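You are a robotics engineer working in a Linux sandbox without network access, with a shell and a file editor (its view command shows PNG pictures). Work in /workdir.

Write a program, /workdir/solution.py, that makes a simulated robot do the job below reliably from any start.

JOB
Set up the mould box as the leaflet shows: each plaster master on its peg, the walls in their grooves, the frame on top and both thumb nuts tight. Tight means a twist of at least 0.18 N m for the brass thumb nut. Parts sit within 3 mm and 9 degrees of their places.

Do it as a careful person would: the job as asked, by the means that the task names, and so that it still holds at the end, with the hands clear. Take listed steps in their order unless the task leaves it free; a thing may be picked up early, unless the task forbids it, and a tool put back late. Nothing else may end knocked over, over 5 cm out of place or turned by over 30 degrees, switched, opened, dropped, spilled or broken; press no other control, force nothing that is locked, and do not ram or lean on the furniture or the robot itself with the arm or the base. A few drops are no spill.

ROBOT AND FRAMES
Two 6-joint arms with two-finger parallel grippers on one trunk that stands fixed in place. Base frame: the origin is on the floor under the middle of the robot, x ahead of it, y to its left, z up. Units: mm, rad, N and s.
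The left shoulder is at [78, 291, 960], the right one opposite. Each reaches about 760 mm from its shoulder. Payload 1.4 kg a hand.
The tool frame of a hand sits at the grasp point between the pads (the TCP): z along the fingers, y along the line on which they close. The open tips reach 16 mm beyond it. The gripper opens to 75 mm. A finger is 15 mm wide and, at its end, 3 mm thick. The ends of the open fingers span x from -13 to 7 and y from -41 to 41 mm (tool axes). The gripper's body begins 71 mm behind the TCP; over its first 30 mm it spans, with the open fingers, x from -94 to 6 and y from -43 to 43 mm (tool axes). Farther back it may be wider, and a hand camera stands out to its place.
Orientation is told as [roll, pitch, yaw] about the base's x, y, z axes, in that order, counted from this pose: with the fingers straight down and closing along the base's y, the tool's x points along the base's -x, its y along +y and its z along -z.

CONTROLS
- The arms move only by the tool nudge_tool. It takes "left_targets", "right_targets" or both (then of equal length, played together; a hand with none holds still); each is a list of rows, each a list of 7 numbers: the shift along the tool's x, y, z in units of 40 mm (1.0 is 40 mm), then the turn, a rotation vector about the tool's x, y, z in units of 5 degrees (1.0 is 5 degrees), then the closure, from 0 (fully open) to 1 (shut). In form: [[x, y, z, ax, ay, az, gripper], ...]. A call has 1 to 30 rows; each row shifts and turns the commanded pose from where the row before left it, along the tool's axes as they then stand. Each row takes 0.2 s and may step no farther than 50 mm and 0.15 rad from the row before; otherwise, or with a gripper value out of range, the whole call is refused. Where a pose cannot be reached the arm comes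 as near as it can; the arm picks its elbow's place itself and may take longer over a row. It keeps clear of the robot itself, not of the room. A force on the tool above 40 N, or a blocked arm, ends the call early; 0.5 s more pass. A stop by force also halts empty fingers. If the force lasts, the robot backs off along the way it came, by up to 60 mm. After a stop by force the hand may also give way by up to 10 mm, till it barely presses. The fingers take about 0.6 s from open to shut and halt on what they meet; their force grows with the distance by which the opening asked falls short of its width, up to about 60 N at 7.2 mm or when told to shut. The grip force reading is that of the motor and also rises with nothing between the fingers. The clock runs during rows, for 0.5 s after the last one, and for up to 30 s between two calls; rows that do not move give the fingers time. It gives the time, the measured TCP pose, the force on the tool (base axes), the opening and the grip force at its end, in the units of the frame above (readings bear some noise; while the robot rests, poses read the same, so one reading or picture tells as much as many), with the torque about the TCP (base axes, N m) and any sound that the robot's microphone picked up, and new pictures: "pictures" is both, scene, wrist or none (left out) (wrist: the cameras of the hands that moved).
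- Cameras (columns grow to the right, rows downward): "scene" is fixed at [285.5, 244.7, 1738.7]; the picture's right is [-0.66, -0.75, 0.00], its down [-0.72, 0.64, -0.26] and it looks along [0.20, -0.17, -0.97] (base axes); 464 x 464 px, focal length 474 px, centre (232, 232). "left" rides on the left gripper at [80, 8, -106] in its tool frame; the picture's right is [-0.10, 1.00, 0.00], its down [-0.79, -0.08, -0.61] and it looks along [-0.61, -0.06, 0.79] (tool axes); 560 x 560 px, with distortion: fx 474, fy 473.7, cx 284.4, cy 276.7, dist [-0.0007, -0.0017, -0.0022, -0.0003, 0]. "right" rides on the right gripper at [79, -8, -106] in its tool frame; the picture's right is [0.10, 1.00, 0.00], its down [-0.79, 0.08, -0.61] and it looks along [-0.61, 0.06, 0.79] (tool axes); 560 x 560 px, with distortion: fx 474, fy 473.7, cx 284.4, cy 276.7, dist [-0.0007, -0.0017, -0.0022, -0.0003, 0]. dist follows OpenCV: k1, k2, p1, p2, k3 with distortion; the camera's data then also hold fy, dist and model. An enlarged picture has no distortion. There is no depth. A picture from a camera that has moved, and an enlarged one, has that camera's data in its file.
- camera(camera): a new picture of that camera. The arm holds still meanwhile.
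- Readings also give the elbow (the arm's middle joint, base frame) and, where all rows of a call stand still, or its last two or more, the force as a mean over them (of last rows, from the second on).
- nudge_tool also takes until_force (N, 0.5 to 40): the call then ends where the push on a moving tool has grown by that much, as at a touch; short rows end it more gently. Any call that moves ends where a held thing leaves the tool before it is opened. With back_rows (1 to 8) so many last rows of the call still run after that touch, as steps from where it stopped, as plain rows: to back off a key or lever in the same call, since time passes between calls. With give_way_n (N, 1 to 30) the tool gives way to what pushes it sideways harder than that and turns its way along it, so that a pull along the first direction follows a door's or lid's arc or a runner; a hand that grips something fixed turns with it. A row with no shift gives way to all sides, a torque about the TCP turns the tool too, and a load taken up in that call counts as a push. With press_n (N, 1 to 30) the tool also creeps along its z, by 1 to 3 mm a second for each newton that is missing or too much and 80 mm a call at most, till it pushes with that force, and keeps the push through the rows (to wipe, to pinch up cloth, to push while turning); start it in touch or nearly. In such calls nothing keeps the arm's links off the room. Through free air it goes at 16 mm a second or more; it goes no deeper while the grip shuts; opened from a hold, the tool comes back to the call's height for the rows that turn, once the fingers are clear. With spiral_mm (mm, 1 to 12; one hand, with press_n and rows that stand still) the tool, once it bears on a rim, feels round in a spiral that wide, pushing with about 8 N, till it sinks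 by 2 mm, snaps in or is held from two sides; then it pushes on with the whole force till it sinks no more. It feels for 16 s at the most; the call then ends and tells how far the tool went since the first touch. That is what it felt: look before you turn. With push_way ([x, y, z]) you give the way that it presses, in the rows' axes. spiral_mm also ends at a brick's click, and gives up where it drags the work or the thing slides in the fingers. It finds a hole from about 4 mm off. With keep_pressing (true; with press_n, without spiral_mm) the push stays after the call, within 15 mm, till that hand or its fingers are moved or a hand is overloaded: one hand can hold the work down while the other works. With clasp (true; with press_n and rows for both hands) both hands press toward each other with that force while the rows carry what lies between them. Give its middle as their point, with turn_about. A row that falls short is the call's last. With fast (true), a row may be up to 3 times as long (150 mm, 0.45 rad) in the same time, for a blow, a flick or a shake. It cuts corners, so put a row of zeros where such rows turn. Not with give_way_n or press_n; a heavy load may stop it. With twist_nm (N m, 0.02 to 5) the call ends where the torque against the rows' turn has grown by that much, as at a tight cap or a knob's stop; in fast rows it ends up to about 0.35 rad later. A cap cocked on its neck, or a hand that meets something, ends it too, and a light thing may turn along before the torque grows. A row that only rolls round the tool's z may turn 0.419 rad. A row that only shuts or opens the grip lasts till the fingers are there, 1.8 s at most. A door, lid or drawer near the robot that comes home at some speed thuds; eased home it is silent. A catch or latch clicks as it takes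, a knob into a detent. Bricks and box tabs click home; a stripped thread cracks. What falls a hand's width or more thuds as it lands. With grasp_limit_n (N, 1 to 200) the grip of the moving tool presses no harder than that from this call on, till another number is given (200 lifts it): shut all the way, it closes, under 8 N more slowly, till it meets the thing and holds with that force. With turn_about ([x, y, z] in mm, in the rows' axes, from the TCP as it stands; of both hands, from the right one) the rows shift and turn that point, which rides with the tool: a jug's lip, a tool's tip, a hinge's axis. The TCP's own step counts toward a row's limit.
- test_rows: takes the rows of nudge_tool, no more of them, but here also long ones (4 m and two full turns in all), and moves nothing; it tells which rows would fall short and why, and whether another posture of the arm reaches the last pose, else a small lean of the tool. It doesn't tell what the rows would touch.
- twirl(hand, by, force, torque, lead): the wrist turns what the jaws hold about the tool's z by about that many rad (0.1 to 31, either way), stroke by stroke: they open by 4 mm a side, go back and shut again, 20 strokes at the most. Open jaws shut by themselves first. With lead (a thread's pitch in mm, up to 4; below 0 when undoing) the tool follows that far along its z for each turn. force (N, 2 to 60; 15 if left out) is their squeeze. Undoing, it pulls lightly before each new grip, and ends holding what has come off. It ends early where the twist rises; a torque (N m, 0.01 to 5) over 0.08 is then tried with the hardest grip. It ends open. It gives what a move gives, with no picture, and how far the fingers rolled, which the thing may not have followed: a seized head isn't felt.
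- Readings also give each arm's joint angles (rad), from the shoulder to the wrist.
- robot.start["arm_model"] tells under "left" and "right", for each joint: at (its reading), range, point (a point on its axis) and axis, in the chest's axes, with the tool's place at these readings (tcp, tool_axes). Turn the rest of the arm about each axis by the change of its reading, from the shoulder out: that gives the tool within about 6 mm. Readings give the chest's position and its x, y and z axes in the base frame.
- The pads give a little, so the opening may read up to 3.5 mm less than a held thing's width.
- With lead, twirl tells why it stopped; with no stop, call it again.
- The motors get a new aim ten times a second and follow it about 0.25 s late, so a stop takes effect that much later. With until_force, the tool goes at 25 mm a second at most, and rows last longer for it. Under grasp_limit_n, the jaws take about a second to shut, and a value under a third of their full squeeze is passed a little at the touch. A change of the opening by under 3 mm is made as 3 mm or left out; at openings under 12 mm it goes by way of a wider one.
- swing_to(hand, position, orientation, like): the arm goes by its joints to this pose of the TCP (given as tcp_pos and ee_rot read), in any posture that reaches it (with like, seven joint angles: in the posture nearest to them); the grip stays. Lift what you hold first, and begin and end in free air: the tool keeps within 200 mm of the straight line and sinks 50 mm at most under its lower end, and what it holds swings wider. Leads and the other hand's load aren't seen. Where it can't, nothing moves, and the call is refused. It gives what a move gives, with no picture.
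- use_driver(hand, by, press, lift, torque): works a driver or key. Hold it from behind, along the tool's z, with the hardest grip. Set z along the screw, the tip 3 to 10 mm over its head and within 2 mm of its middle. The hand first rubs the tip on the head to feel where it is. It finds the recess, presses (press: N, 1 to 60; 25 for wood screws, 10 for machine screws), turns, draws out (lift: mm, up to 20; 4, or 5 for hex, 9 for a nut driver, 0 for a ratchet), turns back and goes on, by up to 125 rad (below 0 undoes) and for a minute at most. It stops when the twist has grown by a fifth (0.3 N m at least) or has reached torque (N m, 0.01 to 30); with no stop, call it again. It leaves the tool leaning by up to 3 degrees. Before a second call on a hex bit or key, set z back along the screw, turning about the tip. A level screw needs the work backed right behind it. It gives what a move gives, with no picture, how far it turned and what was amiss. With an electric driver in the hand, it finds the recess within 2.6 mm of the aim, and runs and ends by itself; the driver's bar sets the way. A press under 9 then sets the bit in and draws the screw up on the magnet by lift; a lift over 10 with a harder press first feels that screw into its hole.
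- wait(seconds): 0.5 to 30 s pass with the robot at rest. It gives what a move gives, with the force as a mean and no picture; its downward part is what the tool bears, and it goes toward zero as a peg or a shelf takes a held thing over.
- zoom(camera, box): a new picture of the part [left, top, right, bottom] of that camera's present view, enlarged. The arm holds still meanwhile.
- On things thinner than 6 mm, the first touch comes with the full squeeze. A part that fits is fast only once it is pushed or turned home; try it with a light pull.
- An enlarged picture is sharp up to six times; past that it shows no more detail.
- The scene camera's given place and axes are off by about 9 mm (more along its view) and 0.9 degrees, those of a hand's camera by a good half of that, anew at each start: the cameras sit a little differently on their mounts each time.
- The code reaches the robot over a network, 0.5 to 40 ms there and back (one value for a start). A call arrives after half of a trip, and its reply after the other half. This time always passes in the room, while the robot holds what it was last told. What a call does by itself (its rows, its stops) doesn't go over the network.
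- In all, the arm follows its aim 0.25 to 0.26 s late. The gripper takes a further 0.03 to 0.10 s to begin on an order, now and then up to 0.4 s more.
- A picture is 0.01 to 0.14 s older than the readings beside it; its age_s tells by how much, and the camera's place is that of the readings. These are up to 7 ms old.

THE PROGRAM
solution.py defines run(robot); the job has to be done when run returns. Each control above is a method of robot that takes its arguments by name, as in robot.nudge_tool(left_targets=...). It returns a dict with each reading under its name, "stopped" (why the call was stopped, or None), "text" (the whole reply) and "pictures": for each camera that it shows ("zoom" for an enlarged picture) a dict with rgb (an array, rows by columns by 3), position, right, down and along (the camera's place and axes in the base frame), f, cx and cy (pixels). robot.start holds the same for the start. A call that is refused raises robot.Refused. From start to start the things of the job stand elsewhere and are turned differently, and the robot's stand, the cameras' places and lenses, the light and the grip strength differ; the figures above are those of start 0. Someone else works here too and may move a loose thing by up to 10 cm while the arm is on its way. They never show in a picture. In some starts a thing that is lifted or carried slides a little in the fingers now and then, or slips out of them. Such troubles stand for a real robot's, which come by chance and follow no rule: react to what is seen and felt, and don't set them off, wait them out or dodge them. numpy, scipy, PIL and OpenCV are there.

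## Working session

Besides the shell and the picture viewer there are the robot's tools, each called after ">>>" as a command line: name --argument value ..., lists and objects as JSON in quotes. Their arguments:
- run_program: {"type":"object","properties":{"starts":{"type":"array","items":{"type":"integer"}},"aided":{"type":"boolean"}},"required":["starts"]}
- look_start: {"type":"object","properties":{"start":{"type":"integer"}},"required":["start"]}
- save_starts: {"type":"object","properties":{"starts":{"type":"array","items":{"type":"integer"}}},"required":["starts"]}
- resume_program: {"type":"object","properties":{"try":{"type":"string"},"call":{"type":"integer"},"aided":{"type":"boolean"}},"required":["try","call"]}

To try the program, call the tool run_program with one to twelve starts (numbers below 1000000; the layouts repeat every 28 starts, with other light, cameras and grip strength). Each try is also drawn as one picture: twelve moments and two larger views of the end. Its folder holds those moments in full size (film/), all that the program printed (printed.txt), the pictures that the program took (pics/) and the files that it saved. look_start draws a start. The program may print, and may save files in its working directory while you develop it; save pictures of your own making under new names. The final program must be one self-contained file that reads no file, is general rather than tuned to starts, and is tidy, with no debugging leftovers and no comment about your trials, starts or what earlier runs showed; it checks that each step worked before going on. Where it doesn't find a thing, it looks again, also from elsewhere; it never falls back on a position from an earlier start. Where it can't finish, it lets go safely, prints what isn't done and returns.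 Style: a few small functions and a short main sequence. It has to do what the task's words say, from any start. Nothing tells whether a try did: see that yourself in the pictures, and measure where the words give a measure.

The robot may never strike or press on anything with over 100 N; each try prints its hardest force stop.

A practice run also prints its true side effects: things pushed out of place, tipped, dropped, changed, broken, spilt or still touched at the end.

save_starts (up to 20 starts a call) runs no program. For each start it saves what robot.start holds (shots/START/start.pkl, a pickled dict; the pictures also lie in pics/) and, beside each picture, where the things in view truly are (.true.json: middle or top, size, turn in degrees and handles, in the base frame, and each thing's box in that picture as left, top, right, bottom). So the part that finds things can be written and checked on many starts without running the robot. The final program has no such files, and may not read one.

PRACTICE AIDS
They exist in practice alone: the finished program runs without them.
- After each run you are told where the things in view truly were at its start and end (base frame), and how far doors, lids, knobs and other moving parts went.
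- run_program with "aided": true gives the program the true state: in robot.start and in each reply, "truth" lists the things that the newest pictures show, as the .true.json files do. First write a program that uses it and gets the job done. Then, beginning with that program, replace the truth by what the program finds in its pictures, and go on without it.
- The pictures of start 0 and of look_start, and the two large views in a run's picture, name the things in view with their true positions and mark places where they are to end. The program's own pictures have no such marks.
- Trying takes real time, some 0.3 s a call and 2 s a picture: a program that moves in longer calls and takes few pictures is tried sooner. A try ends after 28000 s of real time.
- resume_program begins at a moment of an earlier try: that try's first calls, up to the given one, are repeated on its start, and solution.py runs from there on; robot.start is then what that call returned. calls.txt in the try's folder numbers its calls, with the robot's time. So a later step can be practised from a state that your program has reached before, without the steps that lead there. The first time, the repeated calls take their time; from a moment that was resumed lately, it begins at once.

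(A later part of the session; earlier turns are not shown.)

```bash
cd /workdir && cat src/d_hand.py src/e_find.py
```

```text
# ---------------------------------------------------------------- arms

UPPER_ARM, FOREARM, ELBOW_BEND, WRIST = 264.0, 252.26, 0.24, 74.0
TOOL_OFFSET = np.array([44.0, 0.0, 166.3])
LOWEST = np.array([-2.5, -1.45, 0.1, -1.50, 0.3, -2.02])
HIGHEST = np.array([2.9, 2.0, 2.95, 1.50, 2.85, 2.02])
STICTION = np.array([0.008, 0.027, 0.011, 0.013, 0.013, 0.013])
MOST_STICTION = np.array([0.028, 0.05, 0.028, 0.028, 0.028, 0.028])
SAG = np.array([0.0, 0.004, 0.0, 0.0, 0.0, 0.0])
LOOSENESS = np.r_[0.003, 0.004, 0.004, 0.008, 0.006, 0.006]
JAW, NEAREST_WRIST = 75.0, 243.0


def forward(q, side):
    """The tool's pose for joint angles q, and its Jacobian; side is 1 for the left arm, -1 for the right."""
    heading, pitch = -side * q[0], q[1] + q[2] + q[3]
    out = np.array([np.cos(heading), np.sin(heading), 0])
    links = [(UPPER_ARM, q[1]), (FOREARM, q[1] + q[2] - ELBOW_BEND), (WRIST, pitch)]
    points = np.cumsum([[60, 300 * side, 960], 20 * out]
                       + [length * (out * np.sin(a) + UP * np.cos(a)) for length, a in links], axis=0)
    last = rot(UP * heading) @ rot([0, pitch - np.pi, 0])
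    R = last @ rot([side * (q[4] - np.pi / 2), 0, 0]) @ rot(UP * side * q[5]) @ DOWN
    p = points[4] + R @ TOOL_OFFSET
    axes = np.array([-side * UP, last[:, 1], last[:, 1], last[:, 1], side * last[:, 0], -side * R[:, 2]])
    return pose(p, R), np.c_[np.cross(axes, p - points[[0, 1, 2, 3, 4, 4]]), axes].T


def inverse(T, side):
    """Joint angles for tool poses, and how far (mm) the arm is from being stretched out."""
    R = T[..., :3, :3]
    x, y, z = np.moveaxis(T[..., :3, 3] - R @ TOOL_OFFSET - [60, 300 * side, 960], -1, 0)
    heading = np.arctan2(y, x)
    R = flat(0, 0, -heading)[..., :3, :3] @ R
    pitch, swing = np.arctan2(R[..., 0, 2], R[..., 2, 2]) % (2 * np.pi), np.arcsin(np.clip(R[..., 1, 2], -1, 1))
    r, z = np.hypot(x, y) - 20 - WRIST * np.sin(pitch), z - WRIST * np.cos(pitch)
    span = np.hypot(r, z)
    elbow = np.arccos(np.clip((span ** 2 - UPPER_ARM ** 2 - FOREARM ** 2) / (2 * UPPER_ARM * FOREARM), -1, 0.99))
    shoulder = np.arctan2(r, z) - np.arctan2(FOREARM * np.sin(elbow), UPPER_ARM + FOREARM * np.cos(elbow))
    q = [-side * heading, shoulder, elbow + ELBOW_BEND, pitch - shoulder - elbow - ELBOW_BEND,
         np.pi / 2 + side * swing, side * np.arctan2(-R[..., 1, 0], R[..., 1, 1])]
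    return np.stack(q, -1), UPPER_ARM + FOREARM - span


class Arm:
    """One arm: where its tool truly is, and moves that allow for the friction of its joints."""

    def __init__(self, robot, name):
        self.robot, self.name, self.side = robot, name, 1 if name == "left" else -1
        self.closure, self.lead, self.kick, self.idle_twists = 0.0, 0.8 * STICTION, STICTION.copy(), [0.12]
        self.read(robot.start)
        self.mount = inv(self.told) @ View(robot.start["pictures"][name]).T
        self.error = np.zeros(15)
        self.doubt = np.diag(np.r_[0.012, 0.012, 0.012, 0.04, 0.03, 0.05, 20, 20, 3, [4] * 3, [0.008] * 3] ** 2)
        self.seen_at = self.q
        self.aim = self.told

    def read(self, reply):
        def get(key):
            return np.array(reply[f"{self.name}_{key}"], float)

        self.told = pose(get("tcp_pos"), Rotation.from_euler("xyz", get("ee_rot")).as_matrix() @ DOWN)
        self.width, self.push = float(get("width")), np.r_[get("force"), get("torque")]
        q = np.delete(get("joint angles"), 2)
        T, J = forward(q, self.side)
        trust = np.array([10, 10, 10, 2e3, 2e3, 2e3])
        J = J * trust[:, None]
        self.q = q + np.linalg.solve(J.T @ J + np.eye(6) * 1600 ** 2, J.T @ (gap(T, self.told) * trust))

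    # The error holds six joint offsets, a shift of the arm's foot and a pose error of the tool.

    def true_pose(self, q, error=None):
        e = self.error if error is None else error
        return nudged(pose(e[6:9]) @ forward(q + e[:6], self.side)[0], e[9:])

    def joints(self, T):
        e = self.error
        q, spare = inverse(pose(-e[6:9]) @ T @ inv(nudged(np.eye(4), e[9:])), self.side)
        return q - e[:6], spare

    @property
    def tool(self):
        return self.true_pose(self.q)

    T = tool

    def slack(self, T):
        """How easily the arm takes poses: below zero they are out of reach."""
        q, spare = self.joints(T)
        return np.min([spare - 1.3, 200 * np.minimum(q - LOWEST, HIGHEST - q).min(-1), 2 * self.off_trunk(T)], axis=0)

    def off_trunk(self, T):
        return T[..., 0, :] @ np.r_[-TOOL_OFFSET, 1] - self.error[6] - NEAREST_WRIST

    def correct(self, J, miss, noise):
        """A Kalman step on the error."""
        gain = self.doubt @ J.T @ inv(J @ self.doubt @ J.T + noise)
        self.error = self.error + gain @ miss
        self.doubt = self.doubt - gain @ J @ self.doubt

    def calibrate(self, views):
        """Finds where the camera truly sits from the open fingers in these views."""
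        mount, score = true_mount(views, self.mount)
        note(self.name, "mount", (inv(self.mount) @ mount)[:3, 3], score)  #dbg
        self.error[9:] = gap(np.eye(4), nudged(np.eye(4), self.error[9:]) @ self.mount @ inv(mount))
        self.mount = mount
        self.correct(np.eye(15)[9:], -self.error[9:], np.diag(np.r_[[1.0] * 3, [0.006] * 3] ** 2))
        for view in views:
            view.hide_hand(mount, JAW)

    def learn(self, camera, information):
        """Corrects the error by a true pose of the camera."""
        moved = np.minimum(abs(self.q - self.seen_at) / 0.03 + 0.3, 1) + abs(self.q - self.seen_at)
        self.doubt[:6, :6] += np.diag((LOOSENESS * moved) ** 2)
        self.seen_at = self.q
        for_now = self.tool @ self.mount
        J = np.array([gap(for_now, self.true_pose(self.q, self.error + 1e-4 * e) @ self.mount) * 1e4
                      for e in np.eye(15)]).T
        self.correct(J, gap(for_now, camera), 0.2 * inv(information + 1e-6 * np.eye(6)))

    def look(self):
        """A picture from the hand's camera, placed by the mat's grid."""
        return self.place_view(View(self.robot.camera(camera=self.name)["pictures"][self.name]))

    def place_view(self, view):
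        view.T = self.tool @ self.mount
        found = mat_pose(view)
        before = view.T  #dbg
        if found:
            self.learn(*found)
        view.T = self.tool @ self.mount
        view.hide_hand(self.mount, self.width)
        keep_view(self, view, before, found)  #dbg
        return view

    def zoom(self, view, box):
        """An enlarged part of a view that was just taken."""
        close = View(self.robot.zoom(camera=self.name, box=[int(b) for b in box])["pictures"]["zoom"])
        close.T = view.T
        keep_view(self, close, view.T, None)  #dbg
        return close

    def ease(self):
        """Commands the pose that the arm has, in absolute terms, so that the aim is known afterwards."""
        self.aim = forward(self.q - SAG, self.side)[0]
        angles = Rotation.from_matrix(self.aim[:3, :3] @ DOWN).as_euler("xyz")
        before = self.q  #dbg
        self.read(self.robot.swing_to(hand=self.name, position=self.aim[:3, 3].tolist(), orientation=angles.tolist(),
                                      like=np.insert(self.q, 2, 0).tolist()))
        if abs(self.q - before).max() > 0.01: note(" EASE", ((self.q - before) * 1e3).astype(int))  #dbg

    def rows(self, aims):
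        rows = []
        for q in aims:
            T = forward(q - SAG, self.side)[0]
            whole = gap(self.aim, T)
            parts = int(max(norm(whole[:3]) / 49, norm(whole[3:]) / 0.148)) + 1
            for _ in range(parts):
                R = self.aim[:3, :3]
                step = np.r_[R.T @ whole[:3], R.T @ whole[3:]] / parts
                rows.append([*(step[:3] / 40).tolist(), *(np.degrees(step[3:]) / 5).tolist(), self.closure])
                self.aim = nudged(self.aim, step)
        return rows

    def play(self, aims, **options):
        """Commands these joint angles one after the other."""
        rows = self.rows(aims)
        for k in range(0, len(rows), 30):
            reply = self.robot.nudge_tool(**{f"{self.name}_targets": rows[k:k + 30]}, **options)
            self.read(reply)
            if reply["stopped"] or "out of reach" in reply["text"]:
                note("STOP")  #dbg
                self.ease()
                expect(not reply["stopped"], f"the {self.name} hand lost its load or met something", Lost)
                return False
        return True

    def grind(self, path):
        """Follows joint angles from the first on, and keeps up the push that they make."""
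        self.play(path[1:] + np.clip(np.diff(path, axis=0) / 0.001, -1, 1) * self.lead)

    def follow(self, path, free=True):
        """Follows joint angles with each joint led by its friction, which a move in free air helps to tell."""
        path = np.array([self.q, *path])
        way = np.clip(np.diff(path, axis=0) / 0.003, -1, 1)
        led, last = path[1:] + way * self.lead, path[-1] - path[-2]
        done = self.play([*led[:-1], *(led[-1] - s * last for s in (0.4, 0.1, 0)), path[-1]])
        if done and free:
            over = (self.q - path[-1]) * way[-1] * (abs(last) > 0.006)
            self.lead = np.clip(self.lead - 0.3 * over, 0.3 * STICTION, MOST_STICTION)
            _MOVES.append((self.name, path[-1], last, self.q - path[-1], self.lead))  #dbg
        return done

    def towards(self, T):
        """The joint angles that come nearest to a pose."""
        return np.clip(self.joints(pose((max(-self.off_trunk(T), 0), 0, 0)) @ T)[0], LOWEST, HIGHEST)

    def line(self, T, start=None, step=25.0):
        """Joint angles along the straight way to a pose."""
        start = self.tool if start is None else start
        whole = gap(start, T)
        count = int(max(norm(whole[:3]) / step, norm(whole[3:]) / 0.1)) + 1
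        return [self.towards(pose(start[:3, 3] + s * whole[:3], rot(s * whole[3:]) @ start[:3, :3]))
                for s in np.arange(1, count + 1) / count]

    def arc(self, T, start, fine=1):
        """Joint angles along a sweep to a pose, with the height changing evenly."""
        first, last = self.towards(start), self.towards(T)
        count = int(fine * max(norm(gap(start, T)[:3]) / 38, abs(last - first).max() / 0.125)) + 1
        path = []
        for s in np.r_[np.arange(1, count) / count, 1 - 0.25 / count, 1]:
            between = self.true_pose(first + s * (last - first))
            between[2, 3] = start[2, 3] + s * (T[2, 3] - start[2, 3])
            path.append(self.towards(between))
        return path

    def go(self, T, step=20.0, free=True):
        done = self.follow(self.line(T, step=step), free)
        note(" go", gap(self.tool, T)[:3], ((self.q - self.joints(T)[0]) * 1e3).astype(int))  #dbg
        return done

    def settle(self, T, point=(0, 0, 0), within=(0.4, 1.5, 0.015), tries=5):
        """Pulses the joints till a point of the tool is where pose T has it: sideways, in height, in turn."""
        limits = np.array([within[0], within[0], within[1], within[2], within[2], within[2]])
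        for _ in range(tries):
            here = self.tool @ pose(point)
            miss = gap(here, T @ pose(point)) / limits
            if max(norm(miss[:2]), abs(miss[2:]).max()) < 1:
                return True
            J = np.array([gap(here, self.true_pose(self.q + 1e-4 * e) @ pose(point)) * 1e4 for e in np.eye(6)]).T
            J /= limits[:, None]
            free = np.ones(6, bool)
            for least in ([0, 0.005, 0, 0, 0, 0], [0.002, 0.005, 0.006, 0, 0, 0], [0.002, 0.005, 0.006, 0.001, 0.001, 0.002], 0):
                change = np.zeros(6)
                change[free] = np.linalg.solve(J[:, free].T @ J[:, free] + 1e3 * np.eye(free.sum()), J[:, free].T @ miss)
                free &= abs(change) >= least
            goal = self.q + change
            led = goal + np.sign(change) * self.kick
            self.play([led, led, goal])
            short = np.sign(change) * (goal - self.q)
            self.kick = np.clip(self.kick + short * np.where(short > 0.8 * abs(change), 0.7, 0.3), 0.5 * STICTION, MOST_STICTION)
            note(" pulse", (miss * limits)[:3], (change * 1e3).astype(int), ((self.q - goal) * 1e3).astype(int))  #dbg
        return False

    def stir(self, T, size):
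        """Presses toward a pose while the wrist feels round in a spiral."""
        q = self.towards(T)
        q += np.sign(q - self.towards(raised(T, 10))) * self.lead * [0, 1, 1, 0, 0, 0]
        angle = np.arange(1, 25) * np.pi / 4
        spiral = np.c_[np.zeros((24, 3)), 0.7 * np.cos(angle), np.sin(angle), 0.5 * np.sin(1.5 * angle)]
        self.play([*(q + size * np.minimum(0.4 + angle / 20, 1)[:, None] * spiral), q])

    def grip(self, width, **options):
        self.closure = float(np.clip(1 - width / JAW, 0, 1))
        reply = self.robot.nudge_tool(**{f"{self.name}_targets": [[0] * 6 + [self.closure]]}, **options)
        self.read(reply)
        if width < 70: note(" grip", width, "->", self.width, reply[f"{self.name}_grasp_force"])  #dbg


# ---------------------------------------------------------------- finding things

CELL = 2.0
MAP_X, MAP_Y = np.arange(120, 900, CELL), np.arange(-460, 640, CELL)
MAP = np.stack(np.meshgrid(MAP_X, MAP_Y, indexing="ij"), -1)
ON_TABLE = (20, 20, 0, 0, 0, 0.3)


def slopes(views, shape, z):
    """A map of which way the shape's colour falls off at height z, as complex numbers."""
    points = np.dstack([MAP, np.full(MAP.shape[:2], z)])
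    total, weights = 0, 0.02
    for view in views:
        tone = (view.smooth @ shape.colours[-1 if shape.colours is BLUE else 0]).astype("f4")
        pixels = view.project(points)
        level, tone = (cv2.GaussianBlur(view.sample(i, pixels), (0, 0), 0.7) for i in (view.smooth.mean(2), tone))
        gx, gy = np.gradient(tone)
        weight = view.sample(view.clear, pixels) * np.minimum(400 / norm(points - view.T[:3, 3]), 1.2) ** 4
        total = total - weight * (gx + 1j * gy) / (np.hypot(gx, gy) + 0.06 * level + 2)
        weights = weights + weight
    return total / weights


def matches(field, places, outs, turns):
    """For each cell, how well an outline fits the slopes at its best turn, and that turn."""
    spectrum = fft.fft2(field.astype("c8"))
    best, turned = np.full(field.shape, -1.0), np.zeros(field.shape)
    for turn in turns:
        spots = places * np.exp(1j * turn) / CELL
        kernel = np.zeros(field.shape, "c8")
        np.add.at(kernel, (np.round(spots.real).astype(int), np.round(spots.imag).astype(int)), outs * np.exp(1j * turn))
        score = fft.ifft2(spectrum * fft.fft2(kernel).conj()).real / len(places)
        turned[score > best] = turn
        best = np.maximum(best, score)
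    return best, turned


def peaks(score, count, apart):
    score, found = score.copy(), []
    for _ in range(count):
        found.append(np.unravel_index(score.argmax(), score.shape))
        score[norm(MAP - MAP[found[-1]]) < apart] = -1
    return found


def covered(things, margin):
    """The cells near the things' footprints."""
    mask = np.zeros(MAP.shape[:2], bool)
    for shape, T in things:
        mask |= (abs((MAP - T[:2, 3]) @ T[:2, :2]) < shape.size[:2] + margin).all(2)
    return mask


def find_mat(views):
    """The lowest and the highest x and y at which the mat's lines cross."""
    lines = np.concatenate([view.lines for view in views])
    cells = MAP[::3, ::3].reshape(-1, 2)
    crossed = np.min([cKDTree(lines[lines[:, 2] == k, :2]).query_ball_point(cells, 16, return_length=True)
                      for k in (0, 1)], axis=0)
    label = cv2.connectedComponents((crossed >= 3).reshape(MAP[::3, ::3].shape[:2]).astype("u1"))[1].ravel()
    mat = cells[label == np.bincount(label)[1:].argmax() + 1]
    return np.percentile(mat, [0.5, 99.5], axis=0)


def find_flat(shape, views, foot, allowed, count=1):
    """Poses of things with a flat top whose foot is at a given height."""
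    top = shape.edges[~shape.rim]
    turns = np.arange(0, np.pi, 2.5 / shape.size[:2].max())
    score, turned = matches(slopes(views, shape, foot + top[0, 0, 2]), top[:, 0] @ [1, 1j, 0], top[:, 2] @ [1, 1j, 0], turns)
    fits = [fit(shape, flat(*MAP[p], turned[p], foot), views, ON_TABLE) for p in peaks(score * allowed, count + 2, 25)]
    return sorted(fits, key=lambda f: -f[1])[:count]


def find_leaflet(views):
    """The pose of the leaflet's lower edge; its x points into the leaflet."""
    places = 1j * np.arange(-210, 210, 3.0)
    score, turned = matches(slopes(views, PLATE, TABLE + 3), places, -np.ones(len(places)), np.arange(-0.5, 0.5, 0.012))
    p = peaks(score * (MAP[..., 0] > 500) * (MAP[..., 0] < 890), 1, 0)[0]
    return flat(*MAP[p], turned[p])


def best_turn(shape, T, views, turns, reach=4.0, solids=()):
    return best(fit(shape, T @ flat(0, 0, turn, 0), views, ON_TABLE, reach, solids) for turn in turns)


def nearest_views(views, T, count=3):
    seeing = [v for v in views if v.shows(at(T, CORNERS * [12, 12, 8] + [0, 0, 10])).all()]
    return sorted(seeing, key=lambda v: norm(v.T[:3, 3] - T[:3, 3]))[:count]


def tints(views, T):
    """Which shares of a small thing's face look yellow and blue."""
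    points = at(T, np.r_[np.c_[ring(9, 12), np.full(12, 15)], np.c_[ring(13, 12), np.full(12, 8)]])
    red, _, blue = np.concatenate([v.sample(v.smooth, v.project(points)) for v in views] + [np.zeros((1, 3))]).T
    return np.mean(blue < 0.6 * red - 4), np.mean(red < 0.6 * blue - 4)


def find_small(shapes, views, allowed, solids=()):
    """Poses and scores for small things of the given shapes that stand on the table."""
    circle = np.concatenate([ring(r, 40) @ [1, 1j] for r in (9, 11, 13, 15)])
    oval = np.concatenate([np.array(prism(oblong(12 + r, r), 0))[:, (0, 2)] @ [1, 1j, 0] for r in (6, 8, 10)])
    grey, yellow = (slopes(views, shape, TABLE + 11) for shape in (FLOOR, NUT))
    scores = [matches(field, circle, circle / abs(circle), [0])[0] for field in (grey, yellow)]
    scores.append(matches(grey, *oval.T, np.arange(0, np.pi, 0.2))[0])
    score = cv2.GaussianBlur(np.max(scores, axis=0), (0, 0), 1.5) * allowed
    table = []
    for T in (flat(*MAP[p]) for p in peaks(score, len(shapes) + 4, 26)):
        near = nearest_views(views, T)
        yellow, blue = tints(near, T)
        fits = {s: best_turn(s, T, near, np.arange(0, s.period - 0.01, np.pi / 6), 6, solids) for s in set(shapes)}
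        table.append([(fits[s][0], fits[s][1] * (1 - blue) * (1 if (yellow > 0.15) == (s is NUT) else 0.7)) for s in shapes])
    rows, columns = linear_sum_assignment([[-f[1] for f in row] for row in table])
    found = [table[rows[k]][columns[k]][0] for k in np.argsort(columns)]
    return [best_turn(s, T, nearest_views(views, T), np.arange(0, s.period - 0.01, np.pi / 4), 3, solids) for s, T in zip(shapes, found)]


def front_ahead(T, views):
    """The plate's pose, turned so that its white lettering is at -y."""
    strip = np.stack(np.meshgrid(np.arange(-22, 22), np.arange(-57, -47), [PLATE_TOP]), -1).reshape(-1, 3)
    turns, busy = [T, T @ flat(0, 0, np.pi, 0)], []
    for points in (at(U, strip) for U in turns):
        greys = [v.sample(v.rgb, v.project(points)).mean(-1) for v in views if v.shows(points).all()]
        busy.append(np.median([g.std() / g.mean() for g in greys] or [0.06]))
    return turns[int(np.argmax(busy))]
```

```bash
cd /workdir && cat src/f_bench.py src/g_plan.py
```

```text
# ---------------------------------------------------------------- the bench

PALM = [CORNERS * [50, 45, 15] + [-44, 0, -86], CORNERS * [55, 60, 70] + [-40, 0, -171],
        np.array([(x, y, z) for x, z in ((0, -100), (60, -90), (97, -92), (112, -111), (85, -140), (0, -140)) for y in (-32, 32)])]
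TRUNK = skin(block(10, 200, 760, 1100, 110), 15)
LEAFLET = np.array([(193 * s, y, 265 * s) for s in np.linspace(0, 1, 30) for y in np.linspace(-214, 214, 37)]
                   + [(193 * s, y, z) for s in np.linspace(0, 1, 14) for z in np.arange(0, 265 * s, 15) for y in (-214, 214)])
ROOM, SEEN, NOWHERE = 640.0, 0.45, flat(-2000, 0)
STANDING = (5, 5, 0, 0, 0, 0.1)
SURVEY = [(260, 110, 990, -1.5, 0), (340, 220, 1020, -1.2, 0.2), (340, 330, 990, -1.2, 0.2), (420, 165, 1020, 0, 0.2),
          (520, 165, 990, 0, 0.4), (520, 385, 990, 0, 0.4), (420, 385, 990, 0.8, 0.2), (260, 275, 990, 1.5, 0),
          (280, 385, 990, 0.4, 0)]


class Thing:
    """A thing that rides on its base: another thing, a hand, or None for the table."""

    def __init__(self, name, shape, T, base=None):
        self.name, self.shape = name, shape
        self.seat, self.looks, self.turns, self.twist = None, None, 0.0, 0.0
        self.put(T, base)

    def put(self, T, base=None):
        self.base, self.local = base, inv(base.T) @ T if base else T

    @property
    def T(self):
        return self.base.T @ self.local if self.base else self.local


@functools.lru_cache(maxsize=None)
def hand_planes(width):
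    return [(hull_planes(s), s.min(0), s.max(0)) for s in PALM + finger_solids(width, np.linspace(-5, -94, 88)[16 - FINGER_Z])]


def clearance(points, T, width, load=None, enough=25.0):
    """The room between the hand at pose T, with a load given as shape and place in the hand, and all around it."""
    palm = at(T, np.concatenate(PALM))
    room = min(enough, palm[:, 2].min() - TABLE + 2, ROOM - abs(palm[:, 1]).max())
    local = at(inv(T), points)
    for planes, low, high in hand_planes(round(width)):
        near = local[((local > low - room) & (local < high + room)).all(1)]
        room = (near @ planes[:, :3].T + planes[:, 3]).max(1).min(initial=room)
    if load:
        local = at(inv(load[1]), local)
        for middle, half in load[0].boxes:
            room = (abs(local - middle) - half).max(1).min(initial=room)
    return room


class Bench:
    """The arms and what is known of the things on the table."""

    def __init__(self, robot):
        self.arms = self.left, self.right = Arm(robot, "left"), Arm(robot, "right")
        self.things, self.fixed, self.pulled = [Thing(name, shape, NOWHERE) for name, shape in KINDS], TRUNK, 0.0
        self.plate, self.holder, self.rest, self.frame = self.things[:4]
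        self.station_cost = 0.0
        for wall, y in zip(self.all_of(LONG_WALL, SHORT_WALL), SLOTS):
            wall.put(NOWHERE @ flat(0, y, 0, SLOT_FLOOR), self.holder)
        for arm in self.arms:
            arm.error[6:8] = self.left.error[6:8]
            arm.place_view(View(robot.start["pictures"][arm.name]))
            arm.ease()

    def other(self, arm):
        return self.right if arm is self.left else self.left

    def all_of(self, *shapes):
        return [t for t in self.things if t.shape in shapes]

    def loose(self):
        return [t for t in self.things if t.seat is None]

    def small(self):
        return [t for t in self.loose() if t.shape in SMALL_SHAPES]

    def open_seats(self):
        return [(shape, seat) for shape, seat in SEATS if not any(t.seat is seat for t in self.things)]

    def riders(self, body):
        return [t for t in self.things if t.base is body]

    def load(self, arm):
        return next((t for t in self.things if t.base is arm), None)

    def points(self, *without):
        """Points on all that a hand must keep clear of."""
        return np.concatenate([self.fixed] + [at(t.T, t.shape.skin) for t in self.things if t not in without])

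    def solids(self, *without):
        """What may hide edges or stand too close to them."""
        return [box_planes(t.T, box + [[0, 0, 0], [1, 1, 0]]) for t in self.things if t not in without for box in t.shape.boxes]

    def fit(self, thing, T, views, spread, reach):
        """Fits a thing from a guess at its pose; the holder is fitted with the walls in it."""
        about = thing.base.T @ pose(PAD) if thing.base in self.arms else None
        was = thing.local
        thing.put(T, thing.base)
        riders = [(t.shape, t.local, self.solids(t)) for t in self.riders(thing) if thing is self.holder]
        found = fit(thing.shape, T, views, spread, reach, self.solids(thing), about, riders)
        thing.local = was
        return found

    def park(self, arm):
        home = downward((240, 380 * arm.side, 960), 0)
        if norm(gap(arm.tool, home)[:3]) > 30:
            self.carry(arm, home)

    def carry(self, arm, T):
        """Takes the hand to pose T over everything, no higher than it must."""
        load = self.load(arm)
        points, start = self.points(load), arm.tool
        lowest = TABLE + 32 + (start[2, 3] - load.T[2, 3] if load else 16)
        load = load and (load.shape, load.local)
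        for height in np.arange(max(min(start[2, 3], T[2, 3]), lowest), 1030, 12):
            ends = [raised(U, max(height - U[2, 3], 0)) for U in (start, T)]
            poses = [arm.true_pose(q) for q in arm.arc(ends[1], ends[0], fine=3)]
            rooms = [clearance(points, U, arm.width, load) for U in [ends[0], *poses]]
            if min(rooms) >= (min(14, rooms[0] - 2, rooms[-1] - 2) if min(rooms[0], rooms[-1]) > 8 else 14):
                break
        path = (arm.line(ends[0]) if height > start[2, 3] else []) + arm.arc(ends[1], ends[0])
        arm.follow(path + (arm.line(T, ends[1]) if height > T[2, 3] else []))
        arm.ease()
        expect(norm(gap(arm.tool, T)[:3]) < 35, f"the {arm.name} hand fell short")
        note(arm.name, "carry", T[:3, 3].round(), "h", height, "room", min(rooms), "miss", gap(arm.tool, T)[:3])  #dbg

    def look_round(self, arm):
        """Pictures of this arm's half of the table."""
        self.park(self.other(arm))
        load, views = self.load(arm), []
        if not load:
            arm.grip(JAW)
        for x, y, z, yaw, lean in SURVEY:
            self.carry(arm, downward((x, y * arm.side, z), yaw * arm.side, lean))
            views.append(arm.look())
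            if load:
                views[-1].hide_hand(arm.mount, arm.width, [at(load.local, b[0] + (b[1] + 3) * CORNERS) for b in load.shape.boxes])
        if not load:
            arm.calibrate(views)
        return views

    def free_cells(self, *without):
        """Where on the map a thing may stand that hasn't been found."""
        cells = ((MAP > self.mat[0] - 8) & (MAP < self.mat[1] + [100, 8])).all(2)
        cells &= (abs((MAP - self.leaflet[:2, 3]) @ self.leaflet[:2, :2] - [200, 0]) > [205, 225]).any(2)
        return cells & ~covered([(t.shape, t.T) for t in self.things if t not in without], 6)

    def survey(self):
        """Looks over the whole table and finds the things that are not where they were."""
        self.find(self.look_round(self.left) + self.look_round(self.right))

    def find(self, views):
        self.mat, self.leaflet = find_mat(views), find_leaflet(views)
        self.fixed = np.r_[TRUNK, at(self.leaflet, LEAFLET)]
        T = front_ahead(find_flat(PLATE, views, TABLE, self.free_cells(*self.things))[0][0], views)
        flipped = self.riders(self.plate) and T[:3, 0] @ self.plate.T[:3, 0] < 0
        self.confirm(self.plate, views, [T @ flat(0, 0, np.pi, 0) if flipped else T])
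        for thing in (t for t in self.loose() if t.base is self.plate):
            seat = self.open_seats()[0][1]
            if self.confirm(thing, views) and norm(gap(seat, thing.local)[:3]) < 2.5:
                thing.seat = seat
        if self.frame.seat is None and self.frame.base not in self.arms:
            self.find_frame(views)
        if self.riders(self.holder):
            self.find_holder(views)
        for shape in (LONG_WALL, SHORT_WALL):
            walls = self.missing(views, shape)
            for wall, (T, _) in zip(walls, walls and find_flat(shape, views, TABLE, self.free_cells(*self.small()), len(walls))):
                wall.put(T)
        small = self.missing(views, *SMALL_SHAPES)
        for thing, (T, _) in zip(small, small and find_small([t.shape for t in small], views, self.free_cells(), self.solids())):
            thing.put(T)
            note(" found", thing.name, _, versus(thing))  #dbg

    def confirm(self, thing, views, guesses=()):
        """Puts a thing where it fits best, of its old place and the guesses, and tells whether it shows there."""
        T, score = best(self.fit(thing, T, nearest_views(views, T), STANDING, 4) for T in [thing.T, *guesses])
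        note(" there?", thing.name, gap(thing.T, T)[:3], score)  #dbg
        if score > SEEN:
            thing.put(T, thing.base)
        return score > SEEN

    def find_frame(self, views):
        cells = self.free_cells(self.rest, *self.loose())
        cells &= ~covered([(PLATE, self.plate.T)], 6)
        if not self.confirm(self.frame, views, [find_flat(FRAME, views, TABLE + z, cells)[0][0] for z in (REST_TOP, 0)]):
            self.frame.put(NOWHERE)
        elif self.frame.base is None and self.frame.T[2, 3] > TABLE + 7:
            self.rest.put(levelled(self.frame.T, TABLE))

    def find_holder(self, views):
        """Finds the holder by the walls that stand in it."""
        walls = self.riders(self.holder)
        kin = [wall for wall in walls if wall.shape is walls[0].shape]
        found = find_flat(kin[0].shape, views, TABLE + SLOT_FLOOR, self.free_cells(self.holder, *walls, *self.small()), len(kin))
        guesses = [T @ flat(0, 0, turn, 0) @ inv(wall.local) for T, _ in found for turn in (0, np.pi) for wall in kin]
        self.confirm(self.holder, views, [T for T in guesses if T[:3, 1] @ T[:3, 3] > 0])

    def missing(self, views, *shapes):
        """The loose things of these shapes that have to be sought on the table."""
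        lost = [t for t in self.loose() if t.shape in shapes and t.base not in self.arms and not (t.base and self.confirm(t, views))]
        for thing in lost:
            thing.put(NOWHERE)
        return lost


# ---------------------------------------------------------------- grips and plans

Grip = collections.namedtuple("Grip", "T held width extra cost")
Plan = collections.namedtuple("Plan", "cost thing arm grip start goal")
TIPS = np.array([(6, 0, 16), (-5, 0, 16), (-11, 0, 10), (-19, 0, 0)])
PAD = np.array([-1, 0, 10])
RELEASE, MARGIN, HOPELESS = 6.0, 15.0, 20.0
SEATS = [(WALL_BLOCK, flat(-26, 17, 0, PLATE_TOP)), (DOUBLE_STEP, flat(28, 15, 0, PLATE_TOP)),
         (COLUMN, flat(24, -19, 0, PLATE_TOP)), (FLOOR, flat(-28, -16, 0, PLATE_TOP)),
         (LONG_WALL, flat(0, 39, 0, GROOVE_FLOOR)), (LONG_WALL, flat(0, -39, np.pi, GROOVE_FLOOR)),
         (SHORT_WALL, flat(-59, 0, np.pi / 2, GROOVE_FLOOR)), (SHORT_WALL, flat(59, 0, np.pi / 2, GROOVE_FLOOR)),
         (FRAME, flat(0, 0, 0, WALL_TOP)), *[(NUT, flat(x, 0, 0, FRAME_TOP + THREAD)) for x in (-STUD_X, STUD_X)]]


def grip(point, yaw, width, lean=0.0, cost=0.0, extra=20.0, skew=0.0, short=0.0):
    """A tool pose on a thing: the pads' middle is over the point and their lowest corner is at its height.

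    To reach farther the pads may stop short of the point, or come askew and turn the thing as they shut.
    """
    R = downward((0, 0, 0), 0, lean)[:3, :3]
    held = flat(*point[:2], yaw, point[2]) @ pose((-short - R[0] @ PAD, 0, -(TIPS @ R[2]).min()), R)
    return Grip(flat(0, 0, skew, 0) @ held, held, width, extra, cost + 2 * abs(lean) + 6 * abs(skew) + short / 3)


def small_grips(sides, low, high, fetching):
    grips = [grip((0, 0, low), yaw, width, lean, cost) for yaw, width, cost in sides
             for lean in ([0, -0.25, 0.25, 0.45, 0.62, 0.72] if fetching else [0])]
    return grips + [grip((0, 0, high), yaw, width, lean, cost + 1, 30, skew, short) for yaw, width, cost in sides * fetching
                    for lean in (0.62, 0.72, 0.8, 0.87, 0.91, 0.95) for skew in (0, -0.25, 0.25) for short in (0, 2)]


def all_grips(fetching):
    """For each shape, its grips apart from those that its symmetry gives."""
    quarter, both = np.pi / 2, (0, np.pi)
    return {WALL_BLOCK: small_grips([(0, 13, 0), (quarter, 38, 0.5)], 4, 9, fetching),
            DOUBLE_STEP: small_grips([(k * quarter, 25, 0.3 * (1 - k % 2)) for k in range(4)], 3, 4, fetching),
            COLUMN: small_grips([(0, 21, 0)], 6, 14, fetching),
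            FLOOR: small_grips([(0, 25, 0)], 3, 4, fetching),
            NUT: small_grips([(0, 27, 0)], 5, 7, fetching),
            LONG_WALL: [grip((5, 0, 26), np.pi, 6), grip((-5, 0, 26), 0, 6)],
            SHORT_WALL: [grip((0, 0, 28), 0, 6)],
            FRAME: [grip((0, 39.5, z), yaw, 13, 0, 2 * (z > 0)) for yaw in both for z in (-9, 1)]
            + [grip((72.5, 0, -4), quarter + yaw, 39, lean, 4) for yaw in both for lean in (0.3, 0.45, 0.6)],
            PLATE: [grip((x, 52.25 * s, 9.5), yaw, 19.5, 0, abs(x) / 50, 4.5) for x in (-45, 0, 45) for s in (1, -1) for yaw in both]
            + [grip((80.25 * s, 0, 9.5), quarter + yaw, 35.5, 0, 1, 4.5) for s in (1, -1) for yaw in both]}


SEATING_GRIPS, FETCHING_GRIPS = all_grips(False), all_grips(True)
TOP_GRIPS = {LONG_WALL: [grip((0, 0, 36), yaw, 6, extra=24) for yaw in (0, np.pi)], SHORT_WALL: [grip((0, 0, 36), 0, 6)]}


def turns(shape):
    """The turns that leave a shape as it is."""
    return flat(0, 0, np.arange(0, 2 * np.pi - 0.01, shape.period), 0)


def reach_cost(arm, T, margin=0.0):
    """What it costs to come down to tool poses: more near the end of the reach, and hopeless beyond it."""
    slack = np.minimum(arm.slack(T), arm.slack(raised(T, 50)) + 6) - margin
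    return np.where(slack > 0, 4 * np.exp(-abs(slack) / 12) + 4 * np.exp(-abs(slack) / 4), HOPELESS - slack / 3)


def least_reach_cost(arm, shape, T, g, margin=0.0):
    return np.min([reach_cost(arm, T @ turn @ g.T, margin) for turn in turns(shape)], axis=0)


def room_above(points, T, width):
    return min(clearance(points, raised(T, dz), width, enough=12) for dz in (0, 25, 60))


def effort(arm, T, width, points):
    """The cost of coming down to a tool pose among other things."""
    cost = float(reach_cost(arm, T))
    if cost >= HOPELESS:
        return cost
    room = room_above(points, T, width) if at(T, TIPS)[:, 2].min() > TABLE else 0
    return cost + (8 * np.exp(-room / 3) if room > 1.5 else HOPELESS)


def easiest(arm, shape, T, held, width, points):
    """The cost and the pose of the like-looking turn of pose T that is easiest for a grip."""
    return min(((effort(arm, T @ turn @ held, width, points), T @ turn) for turn in turns(shape)), key=lambda o: o[0])


def ways(bench, thing, T, grips, extra=12.0, without=()):
    """For each arm and grip, the cost of holding a thing at pose T, and the turn of T to take."""
    points = bench.points(thing, *without)
    for arm, g in itertools.product(bench.arms, grips[thing.shape]):
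        cost, U = easiest(arm, thing.shape, T, g.T, g.width + min(g.extra, extra), points)
        yield Plan(cost + g.cost, thing, arm, g, U, U)


def cheapest(plans):
    return min(plans, key=lambda plan: plan.cost, default=Plan(np.inf, *[None] * 5))


def direct_plan(bench, thing, goal):
    """The cheapest way to take a thing to a goal in one grip."""
    pairs = zip(ways(bench, thing, thing.T, SEATING_GRIPS), ways(bench, thing, goal, SEATING_GRIPS, RELEASE))
    return cheapest(pick._replace(cost=pick.cost + place.cost, goal=place.goal) for pick, place in pairs)


def relay_plan(bench, thing, goal, keep_clear=(), picks=None):
    """The cheapest way to take a thing to a free spot from which it can go to the goal in one grip."""
    radius, points = norm(thing.shape.size[:2]), bench.points(thing)
    taken = [(t.shape, t.T) for t in bench.things if t is not thing] + [(HOLDER, handy_holder(bench)), *keep_clear]
    free = ~covered(taken, radius + 18)
    free &= (MAP[..., 0] > bench.mat[0, 0] + radius + 5) & (MAP[..., 0] < 540) & (abs(MAP[..., 1]) < 400)
    x, y = MAP[::8, ::8][free[::8, ::8]].T
    spots = flat(x[:, None], y[:, None], np.arange(0, 2 * np.pi, np.pi / 9)).reshape(-1, 4, 4)
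    crowded = cKDTree(points[:, :2]).query(spots[:, :2, 3])[0] - radius
    onward = np.min([way.cost + least_reach_cost(way.arm, thing.shape, spots, way.grip, MARGIN)
                     for way in ways(bench, thing, goal, SEATING_GRIPS, RELEASE)], axis=0)
    onward += norm(spots[:, :2, 3] - thing.T[:2, 3]) / 200 + 12 * np.exp(-crowded / 12)
    plans = []
    for pick in picks or sorted(ways(bench, thing, thing.T, FETCHING_GRIPS), key=lambda way: way.cost)[:6]:
        tools = spots @ pick.grip.held
        costs = onward + reach_cost(pick.arm, tools) + abs(wrap(yaw_of(spots) - yaw_of(pick.start))) / 3
        for k in np.argsort(costs)[:400:10]:
            put = effort(pick.arm, tools[k], pick.grip.width + RELEASE, points)
            if max(put, pick.cost) < HOPELESS:
                plans.append(pick._replace(cost=pick.cost + costs[k] + put, goal=spots[k]))
    return cheapest(plans)


def held_plan(bench, arm, goal):
    """The way to take what a hand holds to a goal in the grip that it has."""
    thing = bench.load(arm)
    g = Grip(inv(thing.local), inv(thing.local), thing.width, 0, 0)
    cost, U = easiest(arm, thing.shape, goal, g.T, g.width + RELEASE, bench.points(thing))
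    return Plan(cost, thing, arm, g, thing.T, U)


def slides(start, goals, count=9):
    """Level poses along the way from a start to each goal."""
    share = np.linspace(0, 1, count)
    x, y, z = np.moveaxis(start[:3, 3] + share[:, None] * (goals[..., None, :3, 3] - start[:3, 3]), -1, 0)
    return flat(x, y, yaw_of(start) + share * wrap(yaw_of(goals) - yaw_of(start))[..., None], z)


def room_beside(shape, poses, points):
    """How far points lie outside a shape's footprint, for each pose and point."""
    local = (points[:, :2] - poses[..., None, :2, 3]) @ poses[..., :2, :2]
    return (abs(local) - shape.size[:2]).max(-1)


def drag_plan(bench, body, handle, goals, costs):
    """The best way to slide a body by a handle to one of the goals, and the small things that are in its way."""
    small, riders = bench.small(), [body, *bench.riders(body)]
    big = bench.points(*small, *riders)
    big = np.unique(big[big[:, 2] < TABLE + 25, :2] // 12, axis=0) * 12 + 6
    paths = slides(body.T, goals)
    room = np.array([room_beside(body.shape, path, big).min(-1, initial=99) for path in paths])
    costs = costs + 500 * (room.min(1) < np.minimum(room[:, 0] - 2, 14)) + 4 * np.exp(-room[:, -1] / 12)
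    swept = room_beside(body.shape, paths, np.array([t.T[:3, 3] for t in small]).reshape(-1, 3)).min(1)
    swept = swept < [norm(t.shape.size[:2]) + 13 for t in small]
    plans, points = [], bench.points(*small, *riders)
    for way in ways(bench, handle, handle.T, SEATING_GRIPS, without=small):
        tools = paths @ inv(body.T) @ way.start @ way.grip.T
        reach = reach_cost(way.arm, tools).max(1)
        total = way.cost + costs + reach + 1.5 * swept.sum(1) + 1e3 * (np.maximum(reach, way.cost) >= HOPELESS)
        k = total.argmin()
        if total[k] < 1e3 and room[k].min() > min(room[k, 0] - 2, 8) and min(room_above(points, T, way.grip.width + RELEASE) for T in tools[k, 1:]) > 6:
            plans.append((way._replace(cost=total[k], goal=goals[k]), list(itertools.compress(small, swept[k]))))
    return min(plans, key=lambda plan: plan[0].cost, default=(cheapest([]), []))


def holder_too_far(bench):
    """By how much the holder stands farther off than is handy."""
    distance = min(norm(bench.holder.T[:2, 3] - (50, 300 * arm.side)) for arm in bench.arms)
    return max(distance - 395, 0) if len(bench.riders(bench.holder)) > 1 else 0


def handy_holder(bench):
    return bench.holder.T @ flat(0, -holder_too_far(bench), 0, 0)


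def stroke_share(arm, nuts, margin):
    """Which share of a full turn the hand can make round nuts at these poses."""
    return np.mean([arm.slack(raised(nuts @ turn @ SEATING_GRIPS[NUT][0].T, 15)) > margin for turn in turns(NUT)], axis=0)


def seating_cost(bench, plates, margin=0.0):
    """For poses of the plate, what it costs to bring the parts that are not yet on it to their seats."""
    total = 0
    if holder_too_far(bench) > 25:
        total = 12.0 * (room_beside(PLATE, plates, at(handy_holder(bench), HOLDER.skin[::7])).min(-1) < margin + 5)
    for shape, seat in bench.open_seats():
        thing = next(t for t in bench.loose() if t.shape is shape)
        start = handy_holder(bench) @ thing.local if thing.base is bench.holder else thing.T
        relay = 3 if shape in SMALL_SHAPES else np.inf
        total += np.min([min(least_reach_cost(arm, shape, start, g), relay) + g.cost
                         + least_reach_cost(arm, shape, plates @ seat, g, margin) for arm in bench.arms for g in SEATING_GRIPS[shape]], axis=0)
        if shape is NUT:
            total += 25 * np.maximum(0.58 - np.max([stroke_share(arm, plates @ seat, margin) for arm in bench.arms], axis=0), 0)
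    return total


def station_plan(bench):
    """How to slide the plate to where the hands reach all its seats well."""
    T = bench.plate.T
    x, y, turn = (a.ravel() for a in np.meshgrid(np.arange(320, 520, 20), np.arange(-20, 180, 20), np.arange(-6, 7) * 0.22))
    goals = flat(x, y, yaw_of(T) + turn)[x > bench.mat[0, 0] + 80]
    moved = norm(goals[:, :2, 3] - T[:2, 3]) / 150 + abs(wrap(yaw_of(goals) - yaw_of(T)))
    return drag_plan(bench, bench.plate, bench.plate, goals, seating_cost(bench, goals, MARGIN) + moved)


def holder_plan(bench, distance):
    """How to slide the holder along its length by about a distance, by the nearest short wall in it."""
    holder, shifts = bench.holder, distance * np.linspace(0.5, 1, 11)
    handle = min(bench.riders(holder), key=lambda t: t.local[1, 3])
    return drag_plan(bench, holder, handle, holder.T @ flat(0, shifts, 0, 0), abs(shifts - distance) / 2)
```

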